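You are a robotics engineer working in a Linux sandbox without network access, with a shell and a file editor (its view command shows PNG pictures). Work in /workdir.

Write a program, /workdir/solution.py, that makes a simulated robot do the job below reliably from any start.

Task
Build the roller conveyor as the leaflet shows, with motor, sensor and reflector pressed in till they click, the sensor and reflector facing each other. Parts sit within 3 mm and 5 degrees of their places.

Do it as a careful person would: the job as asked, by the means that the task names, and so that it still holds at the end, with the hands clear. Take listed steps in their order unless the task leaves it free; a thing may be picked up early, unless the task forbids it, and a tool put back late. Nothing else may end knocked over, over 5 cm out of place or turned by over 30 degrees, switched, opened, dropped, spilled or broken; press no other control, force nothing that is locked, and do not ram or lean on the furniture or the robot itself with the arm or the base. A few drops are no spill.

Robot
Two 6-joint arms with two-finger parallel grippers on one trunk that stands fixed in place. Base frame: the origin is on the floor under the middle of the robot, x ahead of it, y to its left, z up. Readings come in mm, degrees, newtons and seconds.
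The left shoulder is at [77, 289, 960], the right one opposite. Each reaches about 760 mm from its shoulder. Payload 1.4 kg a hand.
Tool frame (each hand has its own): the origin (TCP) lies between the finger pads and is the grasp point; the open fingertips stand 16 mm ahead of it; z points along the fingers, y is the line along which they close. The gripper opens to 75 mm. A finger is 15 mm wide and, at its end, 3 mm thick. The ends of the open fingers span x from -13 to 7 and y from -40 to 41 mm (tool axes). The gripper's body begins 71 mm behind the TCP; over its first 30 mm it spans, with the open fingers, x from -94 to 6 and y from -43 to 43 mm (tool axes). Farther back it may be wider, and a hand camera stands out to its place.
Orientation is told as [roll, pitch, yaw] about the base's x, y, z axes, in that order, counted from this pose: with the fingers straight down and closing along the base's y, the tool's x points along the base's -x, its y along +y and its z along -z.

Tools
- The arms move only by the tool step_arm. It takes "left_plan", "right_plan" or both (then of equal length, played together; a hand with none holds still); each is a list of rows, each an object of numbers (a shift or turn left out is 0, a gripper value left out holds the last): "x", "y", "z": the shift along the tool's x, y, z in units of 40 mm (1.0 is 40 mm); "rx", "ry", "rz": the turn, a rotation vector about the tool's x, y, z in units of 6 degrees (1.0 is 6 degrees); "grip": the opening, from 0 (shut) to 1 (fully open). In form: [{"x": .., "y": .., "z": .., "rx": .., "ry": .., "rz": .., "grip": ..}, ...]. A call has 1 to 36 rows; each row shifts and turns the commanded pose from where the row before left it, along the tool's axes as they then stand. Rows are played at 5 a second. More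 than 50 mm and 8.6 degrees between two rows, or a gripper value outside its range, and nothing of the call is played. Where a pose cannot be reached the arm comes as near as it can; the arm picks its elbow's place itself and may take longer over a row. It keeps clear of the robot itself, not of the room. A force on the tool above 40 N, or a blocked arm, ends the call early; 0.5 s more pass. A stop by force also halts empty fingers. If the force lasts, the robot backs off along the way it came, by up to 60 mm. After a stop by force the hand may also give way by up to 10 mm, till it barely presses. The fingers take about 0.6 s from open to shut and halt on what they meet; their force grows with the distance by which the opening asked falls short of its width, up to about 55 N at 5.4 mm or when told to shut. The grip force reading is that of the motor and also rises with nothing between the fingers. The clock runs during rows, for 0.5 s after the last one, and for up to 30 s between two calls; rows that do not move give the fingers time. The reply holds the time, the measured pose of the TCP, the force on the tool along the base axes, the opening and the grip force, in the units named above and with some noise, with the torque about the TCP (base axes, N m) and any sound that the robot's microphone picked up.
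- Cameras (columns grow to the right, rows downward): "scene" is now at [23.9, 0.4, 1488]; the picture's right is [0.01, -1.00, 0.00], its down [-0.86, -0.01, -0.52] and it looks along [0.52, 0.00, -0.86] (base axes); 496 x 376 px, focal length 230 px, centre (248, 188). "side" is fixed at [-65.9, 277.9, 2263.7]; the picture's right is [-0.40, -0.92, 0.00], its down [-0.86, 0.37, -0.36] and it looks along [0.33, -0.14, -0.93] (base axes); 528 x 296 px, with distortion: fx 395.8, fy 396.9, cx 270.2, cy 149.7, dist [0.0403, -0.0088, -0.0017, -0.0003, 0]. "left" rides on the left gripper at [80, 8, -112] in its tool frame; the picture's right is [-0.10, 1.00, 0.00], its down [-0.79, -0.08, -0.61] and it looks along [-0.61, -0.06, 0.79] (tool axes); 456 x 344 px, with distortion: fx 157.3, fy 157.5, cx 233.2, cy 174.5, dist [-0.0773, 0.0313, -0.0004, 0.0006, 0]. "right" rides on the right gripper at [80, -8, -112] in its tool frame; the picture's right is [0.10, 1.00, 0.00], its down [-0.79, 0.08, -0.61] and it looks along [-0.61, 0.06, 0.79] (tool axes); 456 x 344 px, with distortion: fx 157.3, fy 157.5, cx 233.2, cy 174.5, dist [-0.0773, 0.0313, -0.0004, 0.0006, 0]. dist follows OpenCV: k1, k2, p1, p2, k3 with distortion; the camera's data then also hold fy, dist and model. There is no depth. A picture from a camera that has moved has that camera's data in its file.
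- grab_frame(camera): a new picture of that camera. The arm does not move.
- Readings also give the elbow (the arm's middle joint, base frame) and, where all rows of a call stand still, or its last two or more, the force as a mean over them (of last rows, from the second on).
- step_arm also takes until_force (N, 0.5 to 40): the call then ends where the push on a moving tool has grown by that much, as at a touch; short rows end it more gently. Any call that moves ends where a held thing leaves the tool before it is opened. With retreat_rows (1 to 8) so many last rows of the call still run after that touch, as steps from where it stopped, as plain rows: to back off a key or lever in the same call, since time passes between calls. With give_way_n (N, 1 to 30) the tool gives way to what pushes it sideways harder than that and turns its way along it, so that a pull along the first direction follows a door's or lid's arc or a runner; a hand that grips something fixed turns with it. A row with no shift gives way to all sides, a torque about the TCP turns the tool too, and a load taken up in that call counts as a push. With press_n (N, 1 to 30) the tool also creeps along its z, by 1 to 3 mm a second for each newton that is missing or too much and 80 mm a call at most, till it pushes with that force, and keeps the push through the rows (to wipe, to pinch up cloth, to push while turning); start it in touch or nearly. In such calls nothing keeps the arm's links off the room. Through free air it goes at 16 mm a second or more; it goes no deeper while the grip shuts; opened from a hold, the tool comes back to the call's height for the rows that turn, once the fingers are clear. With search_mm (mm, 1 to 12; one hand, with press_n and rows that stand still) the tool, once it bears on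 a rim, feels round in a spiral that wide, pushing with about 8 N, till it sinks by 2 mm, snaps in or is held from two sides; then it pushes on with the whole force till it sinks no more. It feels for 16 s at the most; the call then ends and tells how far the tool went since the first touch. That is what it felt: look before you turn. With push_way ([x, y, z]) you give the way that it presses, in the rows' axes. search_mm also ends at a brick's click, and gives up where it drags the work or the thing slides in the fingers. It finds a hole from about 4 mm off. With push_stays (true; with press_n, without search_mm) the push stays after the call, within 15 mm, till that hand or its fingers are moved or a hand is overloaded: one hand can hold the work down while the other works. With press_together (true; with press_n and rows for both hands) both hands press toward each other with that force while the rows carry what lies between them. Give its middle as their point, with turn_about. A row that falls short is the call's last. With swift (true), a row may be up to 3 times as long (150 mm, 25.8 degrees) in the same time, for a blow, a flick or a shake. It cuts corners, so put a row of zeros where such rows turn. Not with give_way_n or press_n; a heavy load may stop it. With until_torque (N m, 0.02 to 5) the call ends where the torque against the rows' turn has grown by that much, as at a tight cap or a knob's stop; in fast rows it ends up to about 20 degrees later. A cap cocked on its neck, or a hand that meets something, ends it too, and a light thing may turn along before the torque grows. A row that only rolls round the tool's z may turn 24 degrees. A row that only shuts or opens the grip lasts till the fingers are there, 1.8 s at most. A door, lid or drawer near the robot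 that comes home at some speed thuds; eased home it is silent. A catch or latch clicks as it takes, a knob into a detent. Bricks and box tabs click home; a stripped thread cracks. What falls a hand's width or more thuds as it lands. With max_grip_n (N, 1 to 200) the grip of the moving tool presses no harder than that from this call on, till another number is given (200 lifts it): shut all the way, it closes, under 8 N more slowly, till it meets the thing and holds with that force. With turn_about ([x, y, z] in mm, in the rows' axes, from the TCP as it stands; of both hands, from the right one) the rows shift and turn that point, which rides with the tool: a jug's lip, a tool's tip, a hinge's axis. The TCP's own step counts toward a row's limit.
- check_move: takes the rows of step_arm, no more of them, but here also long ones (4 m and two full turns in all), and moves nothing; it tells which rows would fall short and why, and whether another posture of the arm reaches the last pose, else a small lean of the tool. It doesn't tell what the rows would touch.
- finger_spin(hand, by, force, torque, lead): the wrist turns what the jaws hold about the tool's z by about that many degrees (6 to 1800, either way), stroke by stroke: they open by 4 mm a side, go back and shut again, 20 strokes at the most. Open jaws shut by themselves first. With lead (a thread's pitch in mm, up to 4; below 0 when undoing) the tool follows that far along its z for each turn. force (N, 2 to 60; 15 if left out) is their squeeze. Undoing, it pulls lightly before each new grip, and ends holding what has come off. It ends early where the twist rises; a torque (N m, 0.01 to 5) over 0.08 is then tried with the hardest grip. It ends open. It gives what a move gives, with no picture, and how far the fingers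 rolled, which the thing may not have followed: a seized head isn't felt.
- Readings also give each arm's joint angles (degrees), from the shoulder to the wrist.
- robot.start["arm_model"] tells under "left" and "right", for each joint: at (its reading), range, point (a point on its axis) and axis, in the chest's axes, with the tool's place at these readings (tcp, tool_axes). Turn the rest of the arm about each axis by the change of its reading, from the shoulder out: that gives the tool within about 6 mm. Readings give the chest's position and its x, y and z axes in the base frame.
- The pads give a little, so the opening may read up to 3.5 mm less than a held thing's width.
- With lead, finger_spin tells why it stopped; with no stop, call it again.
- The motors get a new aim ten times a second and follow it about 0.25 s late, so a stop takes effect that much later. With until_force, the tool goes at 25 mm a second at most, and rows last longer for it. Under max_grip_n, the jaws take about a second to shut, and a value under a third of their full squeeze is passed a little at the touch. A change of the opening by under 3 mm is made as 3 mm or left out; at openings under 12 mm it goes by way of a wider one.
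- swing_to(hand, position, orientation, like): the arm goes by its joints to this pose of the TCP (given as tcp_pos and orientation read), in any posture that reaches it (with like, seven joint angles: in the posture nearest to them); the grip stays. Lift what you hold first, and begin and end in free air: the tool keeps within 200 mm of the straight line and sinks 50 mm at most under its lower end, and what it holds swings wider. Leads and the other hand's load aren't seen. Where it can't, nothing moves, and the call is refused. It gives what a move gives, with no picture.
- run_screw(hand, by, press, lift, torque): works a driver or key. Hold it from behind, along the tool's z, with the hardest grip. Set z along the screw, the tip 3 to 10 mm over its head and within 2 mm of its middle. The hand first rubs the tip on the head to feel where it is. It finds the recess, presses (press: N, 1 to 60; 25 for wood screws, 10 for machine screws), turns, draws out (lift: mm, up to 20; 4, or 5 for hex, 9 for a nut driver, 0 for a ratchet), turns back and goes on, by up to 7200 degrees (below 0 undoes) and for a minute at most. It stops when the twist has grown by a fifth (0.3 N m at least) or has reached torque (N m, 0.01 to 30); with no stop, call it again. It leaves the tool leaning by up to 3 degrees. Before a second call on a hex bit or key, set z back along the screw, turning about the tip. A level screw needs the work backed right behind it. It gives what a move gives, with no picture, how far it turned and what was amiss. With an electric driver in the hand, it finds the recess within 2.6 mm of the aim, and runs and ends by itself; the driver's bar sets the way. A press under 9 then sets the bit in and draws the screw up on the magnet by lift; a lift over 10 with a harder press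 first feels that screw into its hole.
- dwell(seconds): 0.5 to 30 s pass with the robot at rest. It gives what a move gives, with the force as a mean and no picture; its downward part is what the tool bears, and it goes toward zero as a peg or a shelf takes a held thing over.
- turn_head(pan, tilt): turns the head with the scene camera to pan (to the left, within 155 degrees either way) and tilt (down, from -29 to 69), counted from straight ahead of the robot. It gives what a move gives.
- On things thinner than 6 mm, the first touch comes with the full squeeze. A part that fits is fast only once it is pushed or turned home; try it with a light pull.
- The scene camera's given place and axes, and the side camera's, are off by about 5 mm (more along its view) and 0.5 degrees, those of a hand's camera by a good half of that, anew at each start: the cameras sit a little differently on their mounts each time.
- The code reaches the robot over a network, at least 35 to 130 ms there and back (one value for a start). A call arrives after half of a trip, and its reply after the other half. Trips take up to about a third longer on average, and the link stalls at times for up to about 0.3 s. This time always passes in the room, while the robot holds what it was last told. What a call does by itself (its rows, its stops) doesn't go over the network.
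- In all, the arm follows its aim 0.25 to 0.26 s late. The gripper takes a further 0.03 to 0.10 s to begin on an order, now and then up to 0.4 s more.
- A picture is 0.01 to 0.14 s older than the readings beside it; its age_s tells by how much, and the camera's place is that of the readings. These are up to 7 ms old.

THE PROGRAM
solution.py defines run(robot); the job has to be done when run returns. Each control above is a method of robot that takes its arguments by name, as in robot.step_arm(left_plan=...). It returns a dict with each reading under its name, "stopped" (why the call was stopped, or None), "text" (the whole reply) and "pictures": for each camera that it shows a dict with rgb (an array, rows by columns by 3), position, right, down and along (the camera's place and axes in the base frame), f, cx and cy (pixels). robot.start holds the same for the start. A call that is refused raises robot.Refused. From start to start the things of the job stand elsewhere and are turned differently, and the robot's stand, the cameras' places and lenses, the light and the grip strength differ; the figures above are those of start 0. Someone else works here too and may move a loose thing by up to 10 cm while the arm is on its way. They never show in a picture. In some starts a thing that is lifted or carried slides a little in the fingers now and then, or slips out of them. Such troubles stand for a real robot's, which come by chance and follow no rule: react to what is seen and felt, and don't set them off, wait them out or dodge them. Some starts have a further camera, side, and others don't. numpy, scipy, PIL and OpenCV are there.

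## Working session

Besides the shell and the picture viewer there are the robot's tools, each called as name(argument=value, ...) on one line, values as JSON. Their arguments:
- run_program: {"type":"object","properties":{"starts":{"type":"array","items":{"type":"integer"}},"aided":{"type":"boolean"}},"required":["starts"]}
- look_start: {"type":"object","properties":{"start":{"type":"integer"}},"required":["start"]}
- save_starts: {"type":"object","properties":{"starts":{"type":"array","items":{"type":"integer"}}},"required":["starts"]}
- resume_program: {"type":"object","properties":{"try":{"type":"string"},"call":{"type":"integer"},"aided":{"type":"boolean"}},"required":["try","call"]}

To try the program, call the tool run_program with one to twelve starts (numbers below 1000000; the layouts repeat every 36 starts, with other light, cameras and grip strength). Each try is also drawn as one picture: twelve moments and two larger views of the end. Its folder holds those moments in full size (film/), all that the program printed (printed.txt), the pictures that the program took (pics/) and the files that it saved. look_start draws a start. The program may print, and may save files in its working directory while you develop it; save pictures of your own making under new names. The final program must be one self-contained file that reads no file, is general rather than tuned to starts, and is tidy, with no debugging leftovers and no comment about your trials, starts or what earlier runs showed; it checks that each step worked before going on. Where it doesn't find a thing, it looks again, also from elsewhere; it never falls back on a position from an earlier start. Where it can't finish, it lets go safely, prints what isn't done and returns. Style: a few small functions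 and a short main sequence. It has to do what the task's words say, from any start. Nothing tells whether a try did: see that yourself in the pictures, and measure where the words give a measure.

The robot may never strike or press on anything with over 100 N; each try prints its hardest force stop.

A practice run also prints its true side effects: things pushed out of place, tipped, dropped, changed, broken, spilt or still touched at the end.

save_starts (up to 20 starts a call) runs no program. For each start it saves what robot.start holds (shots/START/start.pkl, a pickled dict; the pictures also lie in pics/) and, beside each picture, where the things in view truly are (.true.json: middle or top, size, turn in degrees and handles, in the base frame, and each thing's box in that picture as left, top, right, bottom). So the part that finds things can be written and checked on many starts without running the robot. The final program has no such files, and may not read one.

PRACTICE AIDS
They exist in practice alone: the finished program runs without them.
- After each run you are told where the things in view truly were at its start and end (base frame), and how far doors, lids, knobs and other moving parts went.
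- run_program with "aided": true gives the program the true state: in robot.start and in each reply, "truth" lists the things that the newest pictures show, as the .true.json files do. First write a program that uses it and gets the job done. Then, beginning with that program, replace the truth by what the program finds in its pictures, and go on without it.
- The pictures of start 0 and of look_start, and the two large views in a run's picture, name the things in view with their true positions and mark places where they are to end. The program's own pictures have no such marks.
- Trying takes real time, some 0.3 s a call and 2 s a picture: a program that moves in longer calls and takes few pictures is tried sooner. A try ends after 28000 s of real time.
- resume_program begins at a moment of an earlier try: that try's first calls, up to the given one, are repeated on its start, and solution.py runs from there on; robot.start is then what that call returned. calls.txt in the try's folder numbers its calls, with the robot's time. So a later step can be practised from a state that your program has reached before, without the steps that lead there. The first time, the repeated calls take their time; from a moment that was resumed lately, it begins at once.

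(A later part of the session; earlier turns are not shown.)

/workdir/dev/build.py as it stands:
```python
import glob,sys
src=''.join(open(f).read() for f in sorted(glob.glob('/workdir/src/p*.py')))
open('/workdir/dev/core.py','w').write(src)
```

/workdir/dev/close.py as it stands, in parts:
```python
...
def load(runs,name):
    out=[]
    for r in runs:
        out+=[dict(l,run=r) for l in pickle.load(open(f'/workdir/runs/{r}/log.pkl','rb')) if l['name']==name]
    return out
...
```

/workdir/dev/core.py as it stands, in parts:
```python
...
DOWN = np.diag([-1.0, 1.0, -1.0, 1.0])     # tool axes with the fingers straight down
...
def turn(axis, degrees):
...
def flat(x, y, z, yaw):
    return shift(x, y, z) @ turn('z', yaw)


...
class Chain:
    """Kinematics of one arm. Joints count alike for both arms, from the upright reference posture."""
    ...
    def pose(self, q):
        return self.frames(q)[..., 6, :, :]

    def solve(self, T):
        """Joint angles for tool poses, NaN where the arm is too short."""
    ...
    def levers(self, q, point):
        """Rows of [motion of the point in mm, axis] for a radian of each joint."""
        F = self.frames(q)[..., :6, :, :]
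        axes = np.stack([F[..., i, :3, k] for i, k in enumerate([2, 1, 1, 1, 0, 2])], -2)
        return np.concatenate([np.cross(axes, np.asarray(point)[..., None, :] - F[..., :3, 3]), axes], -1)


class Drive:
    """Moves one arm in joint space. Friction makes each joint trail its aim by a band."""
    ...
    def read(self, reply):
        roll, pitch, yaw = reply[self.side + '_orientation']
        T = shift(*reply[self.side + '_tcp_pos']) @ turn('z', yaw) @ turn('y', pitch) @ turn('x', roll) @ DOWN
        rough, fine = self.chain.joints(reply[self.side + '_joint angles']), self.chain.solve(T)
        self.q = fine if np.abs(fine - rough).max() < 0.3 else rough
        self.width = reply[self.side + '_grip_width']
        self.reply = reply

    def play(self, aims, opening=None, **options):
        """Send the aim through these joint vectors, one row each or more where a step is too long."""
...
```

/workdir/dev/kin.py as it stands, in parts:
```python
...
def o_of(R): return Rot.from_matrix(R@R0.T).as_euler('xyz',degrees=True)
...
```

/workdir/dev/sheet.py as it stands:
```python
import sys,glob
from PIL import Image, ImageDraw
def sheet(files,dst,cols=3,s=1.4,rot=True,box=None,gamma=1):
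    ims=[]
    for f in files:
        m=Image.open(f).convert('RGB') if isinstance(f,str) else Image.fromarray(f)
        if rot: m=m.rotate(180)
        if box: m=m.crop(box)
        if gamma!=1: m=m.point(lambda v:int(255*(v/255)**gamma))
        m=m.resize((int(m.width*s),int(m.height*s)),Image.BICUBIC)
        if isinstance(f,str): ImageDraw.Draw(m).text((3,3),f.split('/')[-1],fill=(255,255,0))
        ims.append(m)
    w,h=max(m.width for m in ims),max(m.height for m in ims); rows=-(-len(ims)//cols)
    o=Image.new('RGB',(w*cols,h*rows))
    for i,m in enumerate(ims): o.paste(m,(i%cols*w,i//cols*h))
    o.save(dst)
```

run_program(starts=[0,1,7,9], aided=true)

```text
start 0: the program ran to its end; ended at 213 s after 169 calls; force stops 0; side effects: none; picture: runs/010_start0/film.png
truly, at the start (base frame, mm): conveyor bed middle [445.0, -1.0, 752.0], turned -85.0 degrees; side frame middle [452.0, 310.0, 775.0], turned -82.0 degrees; guide rail middle [287.0, 340.0, 748.0], turned 55.0 degrees; side frame middle [644.0, 374.0, 775.0], turned 116.0 degrees; guide rail middle [385.0, 346.0, 748.0], turned -90.0 degrees; drive roller middle [475.0, -486.0, 751.0], turned 98.0 degrees; steel roller middle [258.0, -290.0, 751.0], turned -180.0 degrees; steel roller middle [286.0, -128.0, 751.0], turned 167.0 degrees; steel roller middle [373.0, -249.0, 759.0], turned -90.0 degrees; steel roller middle [571.0, -265.0, 751.0], turned 166.0 degrees; end stop middle [385.0, -441.0, 770.0], turned -96.0 degrees; gear motor middle [641.0, -377.0, 754.0], turned -37.0 degrees; light sensor middle [493.0, -261.0, 800.0], turned -83.0 degrees; reflector middle [500.0, -325.0, 800.0], turned -83.0 degrees; roller cradle middle [373.0, -292.0, 746.0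], turned -90.0 degrees; post stand middle [496.0, -293.0, 749.0], turned -83.0 degrees
truly, at the end (base frame, mm): conveyor bed middle [445.0, -1.0, 752.0], turned -85.0 degrees; side frame middle [452.0, 310.0, 775.0], turned -82.0 degrees; guide rail middle [287.0, 340.0, 748.0], turned 55.0 degrees; side frame middle [644.0, 374.0, 775.0], turned 116.0 degrees; guide rail middle [385.0, 346.0, 748.0], turned -90.0 degrees; drive roller middle [475.0, -486.0, 751.0], turned 98.0 degrees; steel roller middle [258.0, -290.0, 751.0], turned -180.0 degrees; steel roller middle [286.0, -128.0, 751.0], turned 167.0 degrees; steel roller middle [373.0, -249.0, 759.0], turned -90.0 degrees; steel roller middle [571.0, -265.0, 751.0], turned 166.0 degrees; end stop middle [385.0, -441.0, 770.0], turned -96.0 degrees; gear motor middle [641.0, -377.0, 754.0], turned -37.0 degrees; light sensor middle [493.0, -261.0, 800.0], turned -83.0 degrees; reflector middle [500.0, -325.0, 800.0], turned -83.0 degrees; roller cradle middle [373.0, -292.0, 746.0], turned -90.0 degrees; conveyor leaflet middle [712.0, 23.0, 873.0], turned -87.0 degrees
6.03] [0.04, -0.03, 0.04]
-8 [4.314e+02 1.000e-01 7.688e+02] [ 0.09  3.72  0.72 -1.12 -1.14  0.1 ] [-4.36, 3.36, 8.4] [0.0, 0.0, -0.06]
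-14 [ 4.311e+02 -3.000e-01  7.685e+02] [ 0.19  4.31  0.96 -1.95 -1.22 -0.9 ] [-3.29, 2.43, 10.68] [-0.03, 0.11, 0.05]
-20 [4.313e+02 2.000e-01 7.684e+02] [ 0.12  4.98  1.09 -2.76 -1.14  0.1 ] [-4.78, 3.82, 12.87] [0.05, 0.06, -0.01]
-26 [4.312e+02 1.000e-01 7.681e+02] [ 0.11  5.62  1.24 -3.54 -1.14  0.06] [-7.3, 5.62, 14.56] [0.03, 0.04, -0.03]
-30 [ 4.308e+02 -4.000e-01  7.679e+02] [ 0.22  6.06  1.32 -4.05 -1.22 -0.93] [-6.23, 4.75, 16.41] [-0.03, 0.11, 0.04]
-40 [4.319e+02 6.000e-01 7.669e+02] [ 0.67  6.96  1.76 -5.5  -1.14  0.08] [-7.95, 4.77, 19.61] [0.07, 0.04, -0.02]
-50 [4.315e+02 2.000e-01 7.668e+02] [ 0.11  8.08  1.99 -6.94 -1.24 -1.02] [-5.76, 3.85, 23.67] [0.09, 0.1, 0.08]
-60 [ 4.316e+02 -2.000e-01  7.660e+02] [ 0.14  8.97  2.49 -8.53 -1.23 -0.95] [-7.95, 5.68, 26.88] [0.07, 0.12, 0.06]
34 [400.7  -1.4 800.2] [ 0.32  2.38 -0.    0.98 -1.13 -0.46] [-0.89, 0.84, 1.83] [0.05, 0.03, -0.05]
28 [401.5   1.4 792.1] [ 0.64  1.92  0.34  0.56 -1.15 -1.43] [-0.6, 0.06, 1.53] [0.02, 0.03, 0.0]
22 [402.3  -2.2 790.9] [ 0.3   1.77  0.79  0.38 -1.19 -1.44] [0.91, -0.57, 1.46] [0.01, 0.06, 0.03]
16 [4.022e+02 6.000e-01 7.833e+02] [ 0.66  2.53 -0.    0.83 -1.13 -1.45] [0.16, -0.52, 1.81] [0.0, 0.06, 0.02]
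10 [401.1  -1.2 776.3] [ 0.29  2.23  0.32  0.72 -1.17 -1.33] [0.23, -0.4, 1.82] [0.03, 0.05, 0.04]
4 [4.023e+02 6.000e-01 7.706e+02] [ 0.65  2.22  0.4   0.51 -1.12 -0.34] [-0.12, -0.32, 2.29] [0.04, 0.06, -0.03]
-2 [401.3  -1.1 768. ] [ 0.25  2.71  0.32  0.33 -1.13 -0.3 ] [-0.41, 0.49, 5.43] [0.04, -0.05, -0.01]
-8 [4.028e+02 4.000e-01 7.677e+02] [ 0.61  3.24  0.68 -0.6  -1.04 -0.29] [-2.54, 1.21, 6.5] [0.08, -0.07, -0.02]
-14 [401.6  -1.  767.3] [ 0.15  3.8   0.95 -1.48 -0.95 -0.29] [-4.14, 3.68, 9.2] [0.08, -0.12, -0.02]
-20 [401.6  -0.9 767. ] [ 0.13  4.48  1.05 -2.26 -0.95 -0.38] [-3.65, 3.51, 11.01] [0.07, -0.2, 0.01]
-26 [401.7  -0.9 766.9] [ 0.13  5.17  1.17 -2.98 -0.91 -1.07] [-0.77, 1.14, 13.47] [0.16, -0.02, 0.04]
-30 [401.2  -1.5 766.5] [ 0.24  5.52  1.39 -3.63 -0.95 -0.08] [-3.98, 4.27, 14.73] [0.13, -0.15, -0.03]
-40 [402.4  -0.  765.8] [ 0.24  6.51  1.56 -4.96  0.18 -0.12] [-5.94, 5.08, 18.27] [0.17, -0.13, 0.0]
-50 [401.2  -1.2 765.4] [-0.21  7.52  1.96 -6.59  1.69 -0.03] [-5.5, 6.03, 21.65] [0.11, -0.12, 0.06]
-60 [401.3  -1.3 764.9] [-0.21  8.51  2.35 -8.2   1.7  -0.03] [-6.28, 6.25, 25.68] [0.15, -0.22, 0.1]

start 1: the program ran to its end; ended at 208 s after 156 calls; force stops 0; side effects: none; picture: runs/010_start1/film.png
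truly, at the start (base frame, mm): conveyor bed middle [348.0, 99.0, 752.0], turned 172.0 degrees; side frame middle [405.0, 369.0, 775.0], turned -85.0 degrees; guide rail middle [231.0, 402.0, 748.0], turned -79.0 degrees; side frame middle [592.0, 405.0, 775.0], turned 31.0 degrees; guide rail middle [284.0, 374.0, 748.0], turned -93.0 degrees; drive roller middle [296.0, -331.0, 759.0], turned -95.0 degrees; steel roller middle [478.0, -445.0, 751.0], turned -160.0 degrees; steel roller middle [352.0, -71.0, 751.0], turned -100.0 degrees; steel roller middle [191.0, -189.0, 751.0], turned 16.0 degrees; steel roller middle [420.0, -451.0, 751.0], turned -179.0 degrees; end stop middle [597.0, -336.0, 770.0], turned -125.0 degrees; gear motor middle [545.0, -232.0, 754.0], turned 54.0 degrees; light sensor middle [449.0, -193.0, 800.0], turned -104.0 degrees; reflector middle [433.0, -256.0, 800.0], turned -104.0 degrees; roller cradle middle [300.0, -286.0, 746.0], turned -95.0 degrees; post stand middle [440.0, -225.0, 749.0], turned -104.0 degrees
truly, at the end (base frame, mm): conveyor bed middle [348.0, 99.0, 752.0], turned 172.0 degrees; side frame middle [405.0, 369.0, 775.0], turned -85.0 degrees; guide rail middle [231.0, 402.0, 748.0], turned -79.0 degrees; side frame middle [592.0, 405.0, 775.0], turned 31.0 degrees; guide rail middle [284.0, 374.0, 748.0], turned -93.0 degrees; drive roller middle [296.0, -331.0, 759.0], turned -95.0 degrees; steel roller middle [478.0, -445.0, 751.0], turned -160.0 degrees; steel roller middle [352.0, -71.0, 751.0], turned -100.0 degrees; steel roller middle [191.0, -189.0, 751.0], turned 16.0 degrees; steel roller middle [420.0, -451.0, 751.0], turned -179.0 degrees; end stop middle [597.0, -336.0, 770.0], turned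 -125.0 degrees; gear motor middle [545.0, -232.0, 754.0], turned 54.0 degrees; light sensor middle [449.0, -193.0, 800.0], turned -104.0 degrees; reflector middle [433.0, -256.0, 800.0], turned -104.0 degrees; roller cradle middle [300.0, -286.0, 746.0], turned -95.0 degrees; post stand middle [440.0, -225.0, 749.0], turned -104.0 degrees
 [-0.31  1.13  0.24 -0.45 -0.33 -0.41] [0.38, 0.38, 2.19] [0.09, 0.06, -0.01]
28 [349.9  98.7 794.9] [ 0.08  1.11  0.26 -0.41  0.58 -0.34] [0.14, -0.47, 2.28] [-0.03, 0.1, 0.05]
22 [347.8  96.7 788.7] [-0.25  0.95  0.47 -0.78 -0.68  0.54] [0.92, 0.41, 2.01] [0.05, 0.02, -0.05]
16 [349.8  98.7 782.8] [ 0.04  1.12  0.23 -0.39  0.67 -0.4 ] [0.02, -0.36, 2.47] [-0.01, 0.08, 0.05]
10 [346.6  97.2 775.6] [-0.3   1.15 -0.18 -0.15 -0.42 -0.32] [-0.68, 0.57, 2.07] [0.01, 0.01, 0.06]
4 [349.2  98.4 771.2] [ 0.13  1.31  0.02 -0.27  0.66  0.61] [0.19, -0.27, 2.06] [-0.01, 0.05, -0.03]
-2 [349.1  97.9 768. ] [ 0.11  1.75  0.1  -0.71 -0.61 -0.37] [0.5, -0.42, 6.18] [0.11, 0.06, 0.04]
-8 [349.4  98.5 767.6] [ 0.07  2.55  0.39 -1.88  0.67 -0.44] [-3.02, 1.8, 9.94] [-0.05, 0.05, 0.03]
-14 [347.9  96.5 767.3] [-0.3   3.49  0.47 -2.83 -0.52 -0.42] [-1.97, 2.37, 13.66] [0.06, 0.08, 0.03]
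-20 [349.5  98.8 766.8] [ 0.05  4.31  0.71 -3.96  0.68 -0.41] [-4.73, 2.5, 17.24] [0.01, 0.06, 0.03]
-26 [348.   96.4 766.3] [-0.25  5.15  0.89 -5.01 -0.63 -0.47] [-2.96, 3.32, 21.8] [0.07, 0.17, 0.02]
-30 [349.4  98.5 765.9] [ 0.12  5.56  1.28 -6.09  0.66 -0.37] [-5.51, 3.12, 24.6] [0.04, 0.13, 0.02]
-40 [348.6  97.8 764.6] [ 0.13  6.9   1.57 -7.94 -0.56 -0.38] [-5.41, 3.82, 30.53] [0.17, 0.15, 0.0]
34 [316.6 103.1 794.4] [ 0.19  0.95 -0.11 -0.32  0.4  -0.42] [-1.35, 0.2, 1.73] [0.0, 0.07, 0.09]
28 [319.6  98.5 794.8] [-0.19 -1.07  0.21 -0.3  -0.82 -0.4 ] [3.06, -1.55, -1.09] [0.06, 0.01, 0.06]
22 [317.4 101.2 783.9] [ 0.17  0.96  0.25 -0.49 -0.64 -0.4 ] [-0.07, -0.82, 2.17] [0.03, 0.02, 0.03]
16 [318.8  98.3 782.8] [-0.29 -1.07  0.15 -0.33 -0.42 -0.31] [3.41, -2.12, -1.35] [0.05, 0.01, 0.04]
10 [316.7 100.6 771.3] [-0.16  0.89  0.27 -0.47  0.5   0.57] [0.3, 0.57, 2.08] [-0.01, 0.09, -0.02]
4 [319.4 100.2 769.9] [ 0.23 -1.14  0.06 -0.3  -0.83 -0.46] [2.31, -1.26, -1.26] [0.07, 0.02, 0.03]
-2 [318.4  98.2 766.1] [-0.19  2.22  0.07 -0.5  -0.51 -0.3 ] [-1.35, 1.69, 7.74] [0.07, -0.1, 0.06]
-8 [319.7 100.  765.3] [ 0.15  3.03  0.28 -1.56  0.85  0.72] [-1.94, 1.33, 11.93] [0.06, -0.11, -0.02]
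-14 [318.2  98.  765.2] [-0.26  3.83  0.62 -2.81 -0.25 -0.03] [-2.39, 3.65, 15.91] [0.1, -0.18, 0.09]
-20 [318.7  98.6 764.5] [-0.33  4.52  1.06 -4.2   1.11  0.94] [-1.02, 2.64, 20.14] [0.16, -0.1, 0.01]
-26 [318.7  98.6 764.1] [-0.37  5.41  1.22 -5.29  1.19  0.98] [-2.05, 4.04, 24.59] [0.15, -0.18, 0.03]
-30 [318.7  98.9 764. ] [-0.41  6.09  1.24 -5.99  1.19  1.02] [-1.65, 4.21, 26.71] [0.16, -0.17, -0.01]

start 7: the program ran to its end; ended at 205 s after 159 calls; force stops 0; side effects: none; picture: runs/010_start7/film.png
truly, at the start (base frame, mm): conveyor bed middle [468.0, 194.0, 752.0], turned -2.0 degrees; side frame middle [499.0, 461.0, 775.0], turned -89.0 degrees; guide rail middle [412.0, 429.0, 748.0], turned 88.0 degrees; side frame middle [694.0, 501.0, 775.0], turned -176.0 degrees; guide rail middle [306.0, 535.0, 748.0], turned 100.0 degrees; drive roller middle [329.0, -168.0, 751.0], turned -4.0 degrees; steel roller middle [279.0, -96.0, 751.0], turned -7.0 degrees; steel roller middle [639.0, -360.0, 751.0], turned 25.0 degrees; steel roller middle [530.0, -338.0, 751.0], turned -139.0 degrees; steel roller middle [668.0, -237.0, 751.0], turned -161.0 degrees; end stop middle [544.0, -228.0, 770.0], turned -104.0 degrees; gear motor middle [351.0, 20.0, 754.0], turned 142.0 degrees; light sensor middle [575.0, -79.0, 800.0], turned -112.0 degrees; reflector middle [550.0, -139.0, 800.0], turned -112.0 degrees; roller cradle middle [415.0, -145.0, 746.0], turned -90.0 degrees
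truly, at the end (base frame, mm): conveyor bed middle [468.0, 194.0, 752.0], turned -2.0 degrees; side frame middle [499.0, 461.0, 775.0], turned -89.0 degrees; guide rail middle [412.0, 429.0, 748.0], turned 88.0 degrees; side frame middle [694.0, 501.0, 775.0], turned -176.0 degrees; guide rail middle [306.0, 535.0, 748.0], turned 100.0 degrees; drive roller middle [329.0, -168.0, 751.0], turned -4.0 degrees; steel roller middle [279.0, -96.0, 751.0], turned -7.0 degrees; steel roller middle [639.0, -360.0, 751.0], turned 25.0 degrees; steel roller middle [530.0, -338.0, 751.0], turned -139.0 degrees; steel roller middle [668.0, -237.0, 751.0], turned -161.0 degrees; end stop middle [544.0, -228.0, 770.0], turned -104.0 degrees; gear motor middle [351.0, 20.0, 754.0], turned 142.0 degrees; light sensor middle [575.0, -79.0, 800.0], turned -112.0 degrees; reflector middle [550.0, -139.0, 800.0], turned -112.0 degrees; roller cradle middle [415.0, -145.0, 746.0], turned -90.0 degrees; post stand middle [562.0, -109.0, 749.0], turned -112.0 degrees
 0.69 -1.56  0.59] [4.79, -1.59, -1.08] [0.04, 0.05, 0.04]
22 [428.6 195.2 783. ] [ 0.01 -0.85  1.06  0.76 -1.41  0.67] [-0.74, -0.12, 1.77] [0.0, 0.02, 0.08]
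16 [430.  194.8 782.1] [-0.08 -0.94  1.33  0.2  -1.23  0.81] [-0.75, -0.17, 1.97] [0.07, 0.05, 0.07]
10 [429.5 192.8 771.4] [-0.46 -1.18  1.77  0.24 -1.1   0.89] [0.51, 0.18, 1.71] [0.02, 0.01, 0.06]
4 [431.5 194.1 769.6] [-0.05 -3.24  1.28  0.7  -1.14  0.88] [4.33, -1.52, -1.47] [0.07, 0.07, 0.0]
-2 [430.4 192.6 766.3] [-0.43 -0.    1.61 -0.2  -1.17  0.92] [-2.35, 1.18, 7.72] [-0.06, -0.04, 0.03]
-8 [430.8 194.3 766. ] [-0.03  0.78  1.81 -1.18 -1.18  0.88] [-3.74, 0.8, 10.35] [-0.02, -0.03, 0.03]
-14 [430.4 193.  765.9] [-0.49  1.61  2.   -2.19 -1.18  0.88] [-4.57, 1.54, 13.83] [0.01, -0.02, 0.04]
-20 [430.8 194.6 765.9] [-0.06  2.4   2.28 -3.35 -1.22  0.91] [-6.84, 1.54, 17.72] [0.01, -0.05, 0.01]
-26 [430.7 193.1 765.5] [-0.52  3.06  2.68 -4.55 -1.16  0.93] [-6.93, 2.36, 20.62] [-0.01, -0.01, 0.01]
-30 [431.  194.5 765.2] [-0.08  3.62  2.71 -5.14 -1.17  0.84] [-6.6, 1.13, 22.91] [0.07, -0.02, -0.02]
-40 [430.5 192.8 765.1] [-0.46  5.04  2.96 -6.9  -1.21  0.87] [-8.26, 2.5, 29.2] [-0.03, -0.04, 0.02]
34 [398.6 196.4 794.4] [ 0.31 -1.01  1.54  0.63 -0.73  1.63] [0.73, -0.64, 1.68] [-0.02, 0.05, -0.04]
28 [401.2 192.7 794.1] [-0.06 -3.19  1.76  0.57 -1.76  0.56] [4.59, -0.95, -0.63] [0.01, 0.08, 0.06]
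22 [398.2 194.5 782.5] [ 0.31 -1.11  1.65  0.6  -1.52  0.64] [0.44, -1.13, 1.76] [0.04, 0.01, 0.06]
16 [401.3 194.1 782.3] [-0.14 -3.23  1.92  0.25 -0.62  1.43] [4.38, -0.52, -1.04] [-0.03, 0.06, -0.05]
10 [399.  195.  770.8] [ 0.26 -1.3   2.09  0.21 -1.67  0.49] [0.54, -0.57, 3.03] [0.03, 0.01, 0.0]
4 [399.1 193.7 771.1] [-0.2  -3.42  2.3  -0.67 -1.59  0.8 ] [3.93, -0.94, 0.06] [0.07, 0.03, 0.06]
-2 [399.1 195.7 770. ] [ 0.16  0.3   2.39 -1.54 -0.17  1.79] [0.85, -0.52, 10.88] [0.09, -0.04, -0.02]
-8 [398.4 193.3 770.1] [-0.23  1.12  2.59 -2.58 -1.38  1.73] [-1.04, 1.56, 13.23] [0.08, -0.12, -0.02]
-14 [399.1 195.7 769.7] [ 0.12  1.87  2.85 -3.65 -0.1   1.73] [-2.55, 0.58, 15.56] [0.09, -0.1, -0.01]
-20 [398.5 194.2 769.3] [-0.31  2.75  2.84 -4.46 -0.02  1.71] [-2.85, 2.01, 19.68] [0.08, -0.14, 0.04]
-26 [398.4 194.  769. ] [-0.31  3.53  3.03 -5.5   0.04  1.71] [-4.38, 2.29, 23.39] [0.12, -0.27, 0.0]
-30 [398.5 194.  769. ] [-0.34  3.93  3.4  -6.48  0.11  1.74] [-5.3, 2.82, 25.5] [0.08, -0.28, -0.02]
-40 [398.2 194.2 768.4] [-0.42  4.96  4.1  -8.78  0.22  1.72] [-5.03, 3.27, 30.41] [0.15, -0.33, 0.05]

start 9: the program ran to its end; ended at 203 s after 161 calls; force stops 0; side effects: none; picture: runs/010_start9/film.png
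truly, at the start (base frame, mm): conveyor bed middle [405.0, 108.0, 752.0], turned -82.0 degrees; side frame middle [442.0, 400.0, 775.0], turned -73.0 degrees; guide rail middle [292.0, 435.0, 748.0], turned 112.0 degrees; side frame middle [559.0, 485.0, 775.0], turned -80.0 degrees; guide rail middle [197.0, 319.0, 748.0], turned 90.0 degrees; drive roller middle [215.0, -258.0, 751.0], turned 165.0 degrees; steel roller middle [239.0, 10.0, 751.0], turned 5.0 degrees; steel roller middle [345.0, -140.0, 759.0], turned -98.0 degrees; steel roller middle [555.0, -408.0, 751.0], turned 19.0 degrees; steel roller middle [333.0, -227.0, 759.0], turned -98.0 degrees; end stop middle [456.0, -301.0, 770.0], turned -76.0 degrees; gear motor middle [629.0, -187.0, 754.0], turned -68.0 degrees; light sensor middle [489.0, -111.0, 800.0], turned -88.0 degrees; reflector middle [491.0, -176.0, 800.0], turned -88.0 degrees; roller cradle middle [333.0, -226.0, 746.0], turned -98.0 degrees; conveyor leaflet middle [683.0, 101.0, 873.0], turned -84.0 degrees
truly, at the end (base frame, mm): conveyor bed middle [405.0, 108.0, 752.0], turned -82.0 degrees; side frame middle [442.0, 400.0, 775.0], turned -73.0 degrees; guide rail middle [292.0, 435.0, 748.0], turned 112.0 degrees; side frame middle [559.0, 485.0, 775.0], turned -80.0 degrees; guide rail middle [197.0, 319.0, 748.0], turned 90.0 degrees; drive roller middle [215.0, -258.0, 751.0], turned 165.0 degrees; steel roller middle [239.0, 10.0, 751.0], turned 5.0 degrees; steel roller middle [345.0, -140.0, 759.0], turned -98.0 degrees; steel roller middle [555.0, -408.0, 751.0], turned 19.0 degrees; steel roller middle [333.0, -227.0, 759.0], turned -98.0 degrees; end stop middle [456.0, -301.0, 770.0], turned -76.0 degrees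; gear motor middle [629.0, -187.0, 754.0], turned -68.0 degrees; light sensor middle [489.0, -111.0, 800.0], turned -88.0 degrees; reflector middle [491.0, -176.0, 800.0], turned -88.0 degrees; roller cradle middle [333.0, -226.0, 746.0], turned -98.0 degrees; post stand middle [489.0, -143.0, 749.0], turned -88.0 degrees
 [-0.21  1.14  0.83 -0.7   0.53 -0.55] [0.23, -0.28, 2.06] [0.01, 0.06, 0.02]
16 [403.9 108.3 779.1] [ 0.13  0.79  0.65 -0.57 -0.42 -0.41] [0.21, -1.03, 1.82] [0.1, 0.02, 0.07]
10 [403.8 106.6 775.6] [-0.19  1.39  0.25 -0.2   0.76  0.53] [-0.33, 0.39, 1.84] [-0.02, 0.03, -0.05]
4 [404.7 108.9 769. ] [ 0.15  1.07 -0.78 -0.69  0.7  -0.44] [-4.62, 2.13, 1.76] [-0.02, 0.1, 0.05]
-2 [403.9 107.8 768.3] [-0.31  1.78  0.84 -1.58  0.71 -0.41] [-0.72, -0.17, 7.67] [0.03, 0.08, 0.02]
-8 [404.5 109.1 768. ] [ 0.13  2.55  1.02 -2.53  0.67  0.48] [-1.02, -0.03, 10.62] [0.06, 0.13, -0.07]
-14 [403.4 107.  767.5] [-0.18  3.28  1.22 -3.46  0.68 -0.57] [-0.08, 0.1, 13.52] [0.04, 0.19, 0.01]
-20 [404.3 109.1 767. ] [ 0.15  4.08  1.3  -4.34  0.69 -0.54] [-4.22, 1.3, 16.04] [0.07, 0.08, 0.07]
-26 [403.4 107.1 766.8] [-0.15  4.88  1.46 -5.28  0.58 -0.6 ] [-3.42, 1.62, 19.5] [0.06, 0.18, 0.05]
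-30 [403.9 108.4 766.6] [ 0.18  5.42  1.54 -5.95 -0.62 -0.57] [-4.56, 1.48, 21.76] [0.12, 0.16, 0.03]
-40 [403.5 107.2 765.9] [-0.15  6.63  1.92 -7.69  0.54 -0.59] [-6.25, 3.44, 26.91] [0.02, 0.2, 0.06]
34 [377.3 107.5 800.8] [ 0.47  1.14  0.88 -0.53  0.67 -0.46] [0.08, -0.48, 1.96] [-0.01, 0.06, 0.03]
28 [375.2 105.9 794. ] [ 0.09  1.01  0.83 -0.6  -0.63 -0.45] [0.47, -0.01, 2.1] [0.04, 0.01, 0.02]
22 [375.8 110.2 788.4] [ 0.21  1.4   0.29 -0.42  0.64 -0.41] [0.05, -0.65, 1.9] [-0.03, 0.09, 0.03]
16 [376.7 107.4 781.7] [-0.22  1.05 -0.74 -0.28 -0.6  -0.33] [-2.15, 1.37, 1.44] [0.06, 0.0, 0.05]
10 [376.  108.2 775. ] [-0.21  1.07  0.48 -0.2   0.7   0.66] [0.46, -0.14, 2.24] [-0.02, 0.08, -0.02]
4 [376.3 107.4 770.4] [-0.18  1.03 -0.53 -0.7  -0.63 -0.37] [-3.92, 1.88, 1.59] [0.07, 0.0, 0.03]
-2 [376.7 107.6 766.1] [-0.15  1.26  1.01 -1.    0.64  0.6 ] [-0.61, 0.81, 5.51] [0.04, 0.01, -0.04]
-8 [376.5 107.2 766. ] [-0.23  2.02  1.23 -1.98 -0.5  -0.32] [1.45, 0.22, 8.47] [0.13, 0.01, 0.0]
-14 [376.5 107.7 765.5] [-0.2   2.86  1.29 -2.85  0.78  0.75] [-2.17, 2.05, 11.73] [0.1, -0.08, -0.03]
-20 [376.5 107.8 765.2] [-0.26  3.63  1.46 -3.86  0.87  0.7 ] [-2.7, 2.65, 14.64] [0.06, -0.09, 0.0]
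-26 [376.4 107.7 764.6] [-0.24  4.42  1.54 -4.73  0.87  0.68] [-2.03, 2.0, 17.37] [0.15, -0.09, 0.0]
-30 [376.3 107.6 764.2] [-0.35  4.88  1.66 -5.39  1.17  0.69] [-3.16, 3.31, 20.34] [0.13, -0.11, 0.02]
-40 [376.6 107.7 763.9] [-0.53  6.1   2.09 -7.27  1.5   0.77] [-3.77, 4.53, 25.69] [0.18, -0.08, 0.06]
-50 [376.6 107.8 762.9] [-0.78  7.26  2.38 -8.98  2.05  1.02] [-3.91, 5.28, 30.29] [0.23, -0.14, 0.06]
```

```bash
cd /workdir/dev; export OMP_NUM_THREADS=1 OPENBLAS_NUM_THREADS=1; cat > s4.py <<'E'
from core import *
import pickle
from sheet import sheet
np.set_printoptions(precision=2,suppress=True,linewidth=160)
for st in(0,1,7,9):
    L=pickle.load(open(f'/workdir/runs/010_start{st}/log.pkl','rb')); S=pickle.load(open(f'/workdir/shots/{st}/start.pkl','rb')); c=Chain(S,'left')
    P=[l for l in L if l['tag']=='press']
    X=np.array([np.radians(l['aim']-l['q']) for l in P]); Y=np.array([c.levers(l['q'],c.pose(l['q'])[:3,3])@np.r_[np.array(l['F'])/1000,l['M']] for l in P])
    ok=np.array([l['F'][2]>8 for l in P])
    print(st,[np.polyfit(X[ok,j],Y[ok,j],1).round(1).tolist() for j in range(6)])
    for h in('left','right'):
        M=[l for l in L if l['tag']=='move' and l['h']==h]; up=[[] for _ in range(6)]; dn=[[] for _ in range(6)]
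        for a,b in zip(M[:-1],M[1:]):
            if b['i']==0:
                for j in range(6):
                    d=b['q'][j]-a['q'][j]
                    if abs(d)>2: (up if d>0 else dn)[j].append(b['aim'][j]-b['q'][j])
        if h=='left': print(' band',np.array([(np.mean(u)-np.mean(d))/2 for u,d in zip(up,dn)]),'mid',np.array([(np.mean(u)+np.mean(d))/2 for u,d in zip(up,dn)]),'sd',np.array([(np.std(u)+np.std(d))/2 for u,d in zip(up,dn)]))
        print(' err',h,[round(float(np.sqrt(np.mean([norm(l['err'][:3])**2 for l in M if l['i']==i]))),1) for i in range(5)],'creep',np.abs([b['q']-a['q'] for a,b in zip(M[:-1],M[1:]) if b['i']==4]).mean(0))
    if st==9:
        G=[l for l in L if l['tag']=='grip']; print(G[0]['keys']); sheet([l['pic']['rgb'] for l in G],'/workdir/view/a.png',cols=4,s=2.2,box=(120,90,340,330),gamma=.55)
E
python s4.py
```

```text
0 [[-60.6, 0.1], [-79.2, 2.3], [-84.5, 0.7], [-11.0, 1.0], [-9.9, -0.3], [-10.5, -0.2]]
 band [ 0.56  0.35 -0.21  0.16   nan  0.78] mid [ 0.38  1.23 -1.62  1.44   nan -0.71] sd [0.26 0.55 0.9  1.07  nan 0.64]
 err left [4.8, 3.5, 3.3, 4.2, 4.3] creep [0.03 0.06 0.12 0.08 0.02 0.04]
 err right [5.0, 7.2, 8.7, 8.7, 8.9] creep [0.05 0.09 0.03 0.06 0.09 0.05]
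1 [[-84.1, 0.1], [-81.2, 1.1], [-96.9, -0.2], [-9.8, 0.5], [-13.5, -0.0], [-8.3, -0.0]]
 band [0.34 1.3  0.71 0.79  nan 0.84] mid [ 0.06  0.15 -0.85  0.38   nan  0.01] sd [0.06 0.31 0.57 0.3   nan 0.19]
 err left [3.3, 3.7, 3.5, 3.5, 3.8] creep [0.02 0.06 0.11 0.12 0.06 0.03]
 err right [6.5, 8.9, 9.0, 9.7, 9.7] creep [0.01 0.02 0.04 0.04 0.08 0.03]
7 [[-41.5, -0.0], [-73.6, -2.5], [-58.9, 1.1], [-13.9, 0.4], [-17.6, -0.3], [-17.6, 0.4]]
 band [0.46 1.3  0.43 0.17 0.32 0.56] mid [ 0.05 -0.83 -0.86  1.08 -0.99  0.58] sd [0.13 0.73 1.   0.83 0.   0.58]
 err left [5.0, 4.2, 4.9, 5.0, 5.5] creep [0.03 0.08 0.1  0.11 0.09 0.05]
 err right [5.5, 7.7, 8.2, 9.0, 9.2] creep [0.02 0.04 0.04 0.04 0.01 0.03]
9 [[-83.5, -0.1], [-70.1, -0.4], [-53.7, -0.5], [-16.9, -0.3], [-8.7, -0.1], [-11.2, -0.0]]
 band [0.28 1.47 1.18 0.78  nan 0.75] mid [-0.05 -0.16 -0.23  0.02   nan -0.02] sd [0.07 0.4  0.53 0.25  nan 0.1 ]
 err left [4.9, 3.3, 3.7, 3.7, 4.0] creep [0.02 0.06 0.13 0.15 0.02 0.02]
 err right [5.0, 9.2, 9.4, 8.5, 9.1] creep [0.04 0.05 0.03 0.08 0.09 0.04]
['stopped', 'text', 'taken', 'truth', 'pictures']
numpy/_core/fromnumeric.py:3860: RuntimeWarning: Mean of empty slice.
  return _methods._mean(a, axis=axis, dtype=dtype,
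numpy/_core/_methods.py:144: RuntimeWarning: invalid value encountered in scalar divide
  ret = ret.dtype.type(ret / rcount)
numpy/_core/_methods.py:222: RuntimeWarning: Degrees of freedom <= 0 for slice
  ret = _var(a, axis=axis, dtype=dtype, out=out, ddof=ddof,
numpy/_core/_methods.py:180: RuntimeWarning: invalid value encountered in divide
  arrmean = um.true_divide(arrmean, div, out=arrmean,
numpy/_core/_methods.py:214: RuntimeWarning: invalid value encountered in scalar divide
  ret = ret.dtype.type(ret / rcount)
```

View /workdir/view/a.png

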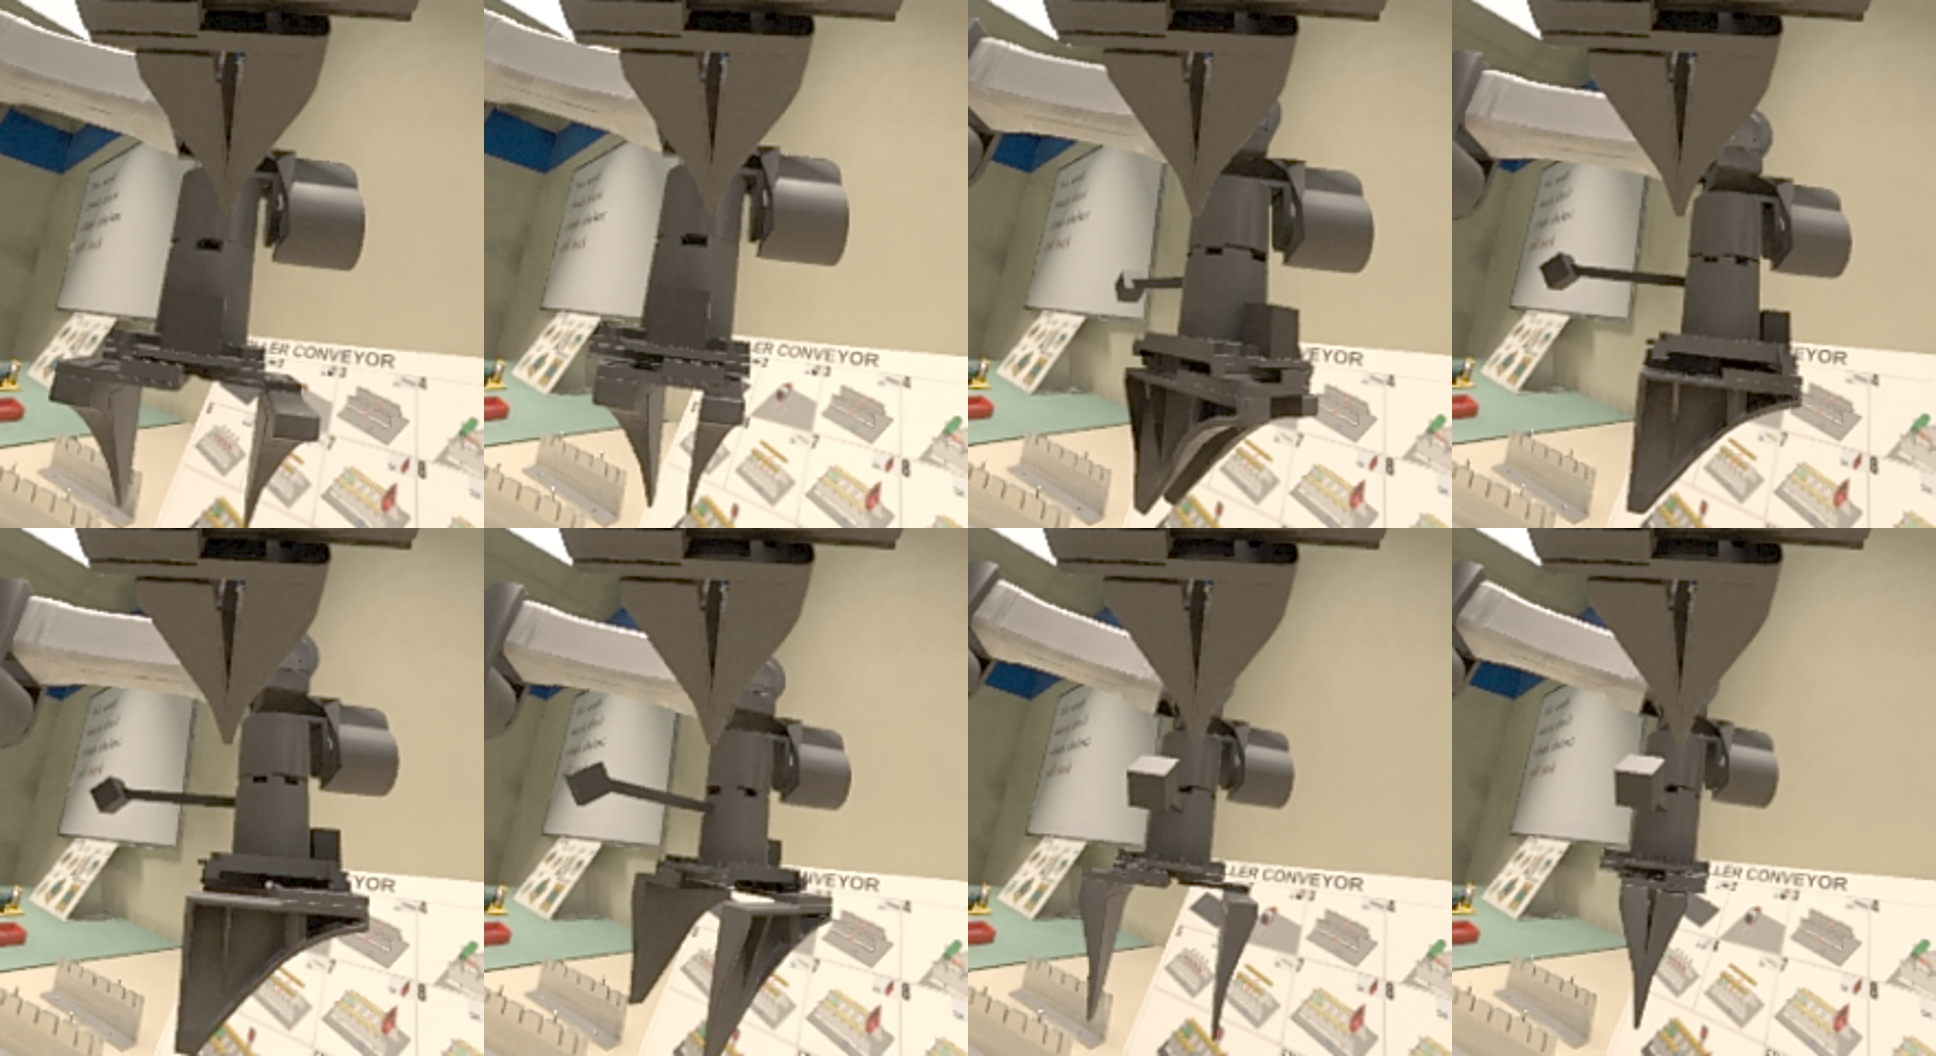

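```bash
cd /workdir
cat > solution.py <<'E'
import sys; sys.path.insert(0,'/workdir/dev')
from core import *
import pickle,kin
def run(robot):
    log=[]; rng=np.random.default_rng(1)
    B=Drive.BAND
    for h,s in(('left',1),('right',-1)):
        a=Drive(robot,h)
        T=flat(330 if s>0 else 520,300*s,900,0)@turn('y',0 if s>0 else -15)@DOWN
        a.read(robot.swing_to(hand=h,position=T[:3,3].tolist(),orientation=kin.o_of(T[:3,:3]).tolist())); g=a.aim=a.chain.solve(T)
        def step(aims,tag):
            q0=a.q; a0=a.aim; a.play(aims); log.append(dict(h=h,tag=tag,q0=q0,a0=a0,aim=a.aim,q=a.q,g=g,n=len(aims)))
        sg=np.array([1,1,-1,1,1,1])
        for u in np.r_[np.arange(0,2.01,.15),np.arange(1.9,-2.01,-.15),np.arange(-1.9,2,.15)]: step([g+u*B*sg],'stair')
        for i in range(48):
            n=[1,3,6,12][i%4]; t=g+rng.uniform(-3,3,6)*B
            step(list(np.linspace(a.aim,t,n+1)[1:]),'ramp'); step([t],'hold')
    pickle.dump(log,open('log.pkl','wb'))
E
```

```text
(no output)
```

run_program(starts=[0,9])

```text
start 0: the program ran to its end; ended at 346 s after 328 calls; force stops 0; side effects: none; picture: runs/011_start0/film.png
truly, at the start (base frame, mm): conveyor bed middle [445.0, -1.0, 752.0], turned -85.0 degrees; side frame middle [452.0, 310.0, 775.0], turned -82.0 degrees; guide rail middle [287.0, 340.0, 748.0], turned 55.0 degrees; side frame middle [644.0, 374.0, 775.0], turned 116.0 degrees; guide rail middle [385.0, 346.0, 748.0], turned -90.0 degrees; drive roller middle [475.0, -486.0, 751.0], turned 98.0 degrees; steel roller middle [258.0, -290.0, 751.0], turned -180.0 degrees; steel roller middle [286.0, -128.0, 751.0], turned 167.0 degrees; steel roller middle [373.0, -249.0, 759.0], turned -90.0 degrees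; steel roller middle [571.0, -265.0, 751.0], turned 166.0 degrees; end stop middle [385.0, -441.0, 770.0], turned -96.0 degrees; gear motor middle [641.0, -377.0, 754.0], turned -37.0 degrees; light sensor middle [493.0, -261.0, 800.0], turned -83.0 degrees; reflector middle [500.0, -325.0, 800.0], turned -83.0 degrees; roller cradle middle [373.0, -292.0, 746.0], turned -90.0 degrees; post stand middle [496.0, -293.0, 749.0], turned -83.0 degrees
truly, at the end (base frame, mm): conveyor bed middle [445.0, -1.0, 752.0], turned -85.0 degrees; side frame middle [452.0, 310.0, 775.0], turned -82.0 degrees; guide rail middle [287.0, 340.0, 748.0], turned 55.0 degrees; side frame middle [644.0, 374.0, 775.0], turned 116.0 degrees; guide rail middle [385.0, 346.0, 748.0], turned -90.0 degrees; drive roller middle [475.0, -486.0, 751.0], turned 98.0 degrees; steel roller middle [258.0, -290.0, 751.0], turned -180.0 degrees; steel roller middle [286.0, -128.0, 751.0], turned 167.0 degrees; steel roller middle [373.0, -249.0, 759.0], turned -90.0 degrees; steel roller middle [571.0, -265.0, 751.0], turned 166.0 degrees; end stop middle [385.0, -441.0, 770.0], turned -96.0 degrees; gear motor middle [641.0, -377.0, 754.0], turned -37.0 degrees; light sensor middle [493.0, -261.0, 800.0], turned -83.0 degrees; reflector middle [500.0, -325.0, 800.0], turned -83.0 degrees; post stand middle [496.0, -293.0, 749.0], turned -83.0 degrees; roller cradle middle [373.0, -292.0, 746.0], turned -90.0 degrees

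start 9: the program ran to its end; ended at 339 s after 328 calls; force stops 0; side effects: none; picture: runs/011_start9/film.png
truly, at the start (base frame, mm): conveyor bed middle [405.0, 108.0, 752.0], turned -82.0 degrees; side frame middle [442.0, 400.0, 775.0], turned -73.0 degrees; guide rail middle [292.0, 435.0, 748.0], turned 112.0 degrees; side frame middle [559.0, 485.0, 775.0], turned -80.0 degrees; guide rail middle [197.0, 319.0, 748.0], turned 90.0 degrees; drive roller middle [215.0, -258.0, 751.0], turned 165.0 degrees; steel roller middle [239.0, 10.0, 751.0], turned 5.0 degrees; steel roller middle [345.0, -140.0, 759.0], turned -98.0 degrees; steel roller middle [555.0, -408.0, 751.0], turned 19.0 degrees; steel roller middle [333.0, -227.0, 759.0], turned -98.0 degrees; end stop middle [456.0, -301.0, 770.0], turned -76.0 degrees; gear motor middle [629.0, -187.0, 754.0], turned -68.0 degrees; light sensor middle [489.0, -111.0, 800.0], turned -88.0 degrees; reflector middle [491.0, -176.0, 800.0], turned -88.0 degrees; roller cradle middle [333.0, -226.0, 746.0], turned -98.0 degrees; conveyor leaflet middle [683.0, 101.0, 873.0], turned -84.0 degrees
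truly, at the end (base frame, mm): conveyor bed middle [405.0, 108.0, 752.0], turned -82.0 degrees; side frame middle [442.0, 400.0, 775.0], turned -73.0 degrees; guide rail middle [292.0, 435.0, 748.0], turned 112.0 degrees; side frame middle [559.0, 485.0, 775.0], turned -80.0 degrees; guide rail middle [197.0, 319.0, 748.0], turned 90.0 degrees; drive roller middle [215.0, -258.0, 751.0], turned 165.0 degrees; steel roller middle [239.0, 10.0, 751.0], turned 5.0 degrees; steel roller middle [345.0, -140.0, 759.0], turned -98.0 degrees; steel roller middle [555.0, -408.0, 751.0], turned 19.0 degrees; steel roller middle [333.0, -227.0, 759.0], turned -98.0 degrees; end stop middle [456.0, -301.0, 770.0], turned -76.0 degrees; gear motor middle [629.0, -187.0, 754.0], turned -68.0 degrees; light sensor middle [489.0, -111.0, 800.0], turned -88.0 degrees; reflector middle [491.0, -176.0, 800.0], turned -88.0 degrees; post stand middle [489.0, -143.0, 749.0], turned -88.0 degrees; roller cradle middle [333.0, -226.0, 746.0], turned -98.0 degrees
```

```bash
cd /workdir/dev; export OMP_NUM_THREADS=1 OPENBLAS_NUM_THREADS=1; cat > plot.py <<'E'
import numpy as np,cv2
COL=[(200,0,0),(0,140,0),(0,0,220),(200,120,0),(160,0,160),(0,150,150)]
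def plot(series,title='',w=330,h=250,lim=None):
    im=np.full((h,w,3),255,np.uint8); X=np.concatenate([np.asarray(s[0],float) for s in series]); Y=np.concatenate([np.asarray(s[1],float) for s in series])
    x0,x1,y0,y1=lim or (X.min(),X.max()+1e-9,Y.min(),Y.max()+1e-9)
    f=lambda x,y:(int(10+(x-x0)/(x1-x0)*(w-20)),int(h-10-(y-y0)/(y1-y0)*(h-35)))
    cv2.line(im,f(x0,0),f(x1,0),(200,200,200)); cv2.line(im,f(0,y0),f(0,y1),(200,200,200)); cv2.rectangle(im,(0,0),(w-1,h-1),(0,0,0))
    for k,s in enumerate(series):
        p=[f(*a) for a in zip(s[0],s[1])]
        for a in p: cv2.circle(im,a,2,COL[k%6],-1)
        if len(s)>2: cv2.polylines(im,[np.array(p)],False,COL[k%6])
    cv2.putText(im,f'{title} x[{x0:.2g},{x1:.3g}] y[{y0:.2g},{y1:.3g}]',(4,14),0,.4,(0,0,0))
    return im
E
cat > s5.py <<'E'
import pickle
from plot import *
from sheet import sheet
np.set_printoptions(precision=2,suppress=True,linewidth=160)
ims=[];im2=[]
for st in(0,9):
  L=pickle.load(open(f'/workdir/runs/011_start{st}/log.pkl','rb'))
  for h in('left','right'):
    S=[l for l in L if l['h']==h and l['tag']=='stair']; R=[l for l in L if l['h']==h and l['tag']=='ramp']; H=[l for l in L if l['h']==h and l['tag']=='hold']
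    for j in range(6):
        if st==0 or h=='left': ims.append(plot([([l['aim'][j]-l['g'][j] for l in S],[l['q'][j]-l['g'][j] for l in S],1)],f'{st}{h[0]} J{j+1}',h=220))
        if st==0 or h=='left': im2.append(plot([([b['q'][j]-l['q0'][j] for l,b in zip(R,H) if l['n']==n],[l['aim'][j]-b['q'][j] for l,b in zip(R,H) if l['n']==n]) for n in(1,3,6,12)],f'{st}{h[0]} J{j+1}',h=220))
    print(np.abs([b['q']-l['q'] for l,b in zip(R,H)]).mean(0))
sheet(ims+im2,'/workdir/view/a.png',cols=6,s=1,rot=False)
E
python s5.py
```

```text
[0.03 0.06 0.04 0.1  0.09 0.06]
[0.04 0.09 0.09 0.16 0.14 0.1 ]
[0.03 0.06 0.05 0.08 0.09 0.06]
[0.05 0.11 0.11 0.18 0.14 0.11]
```

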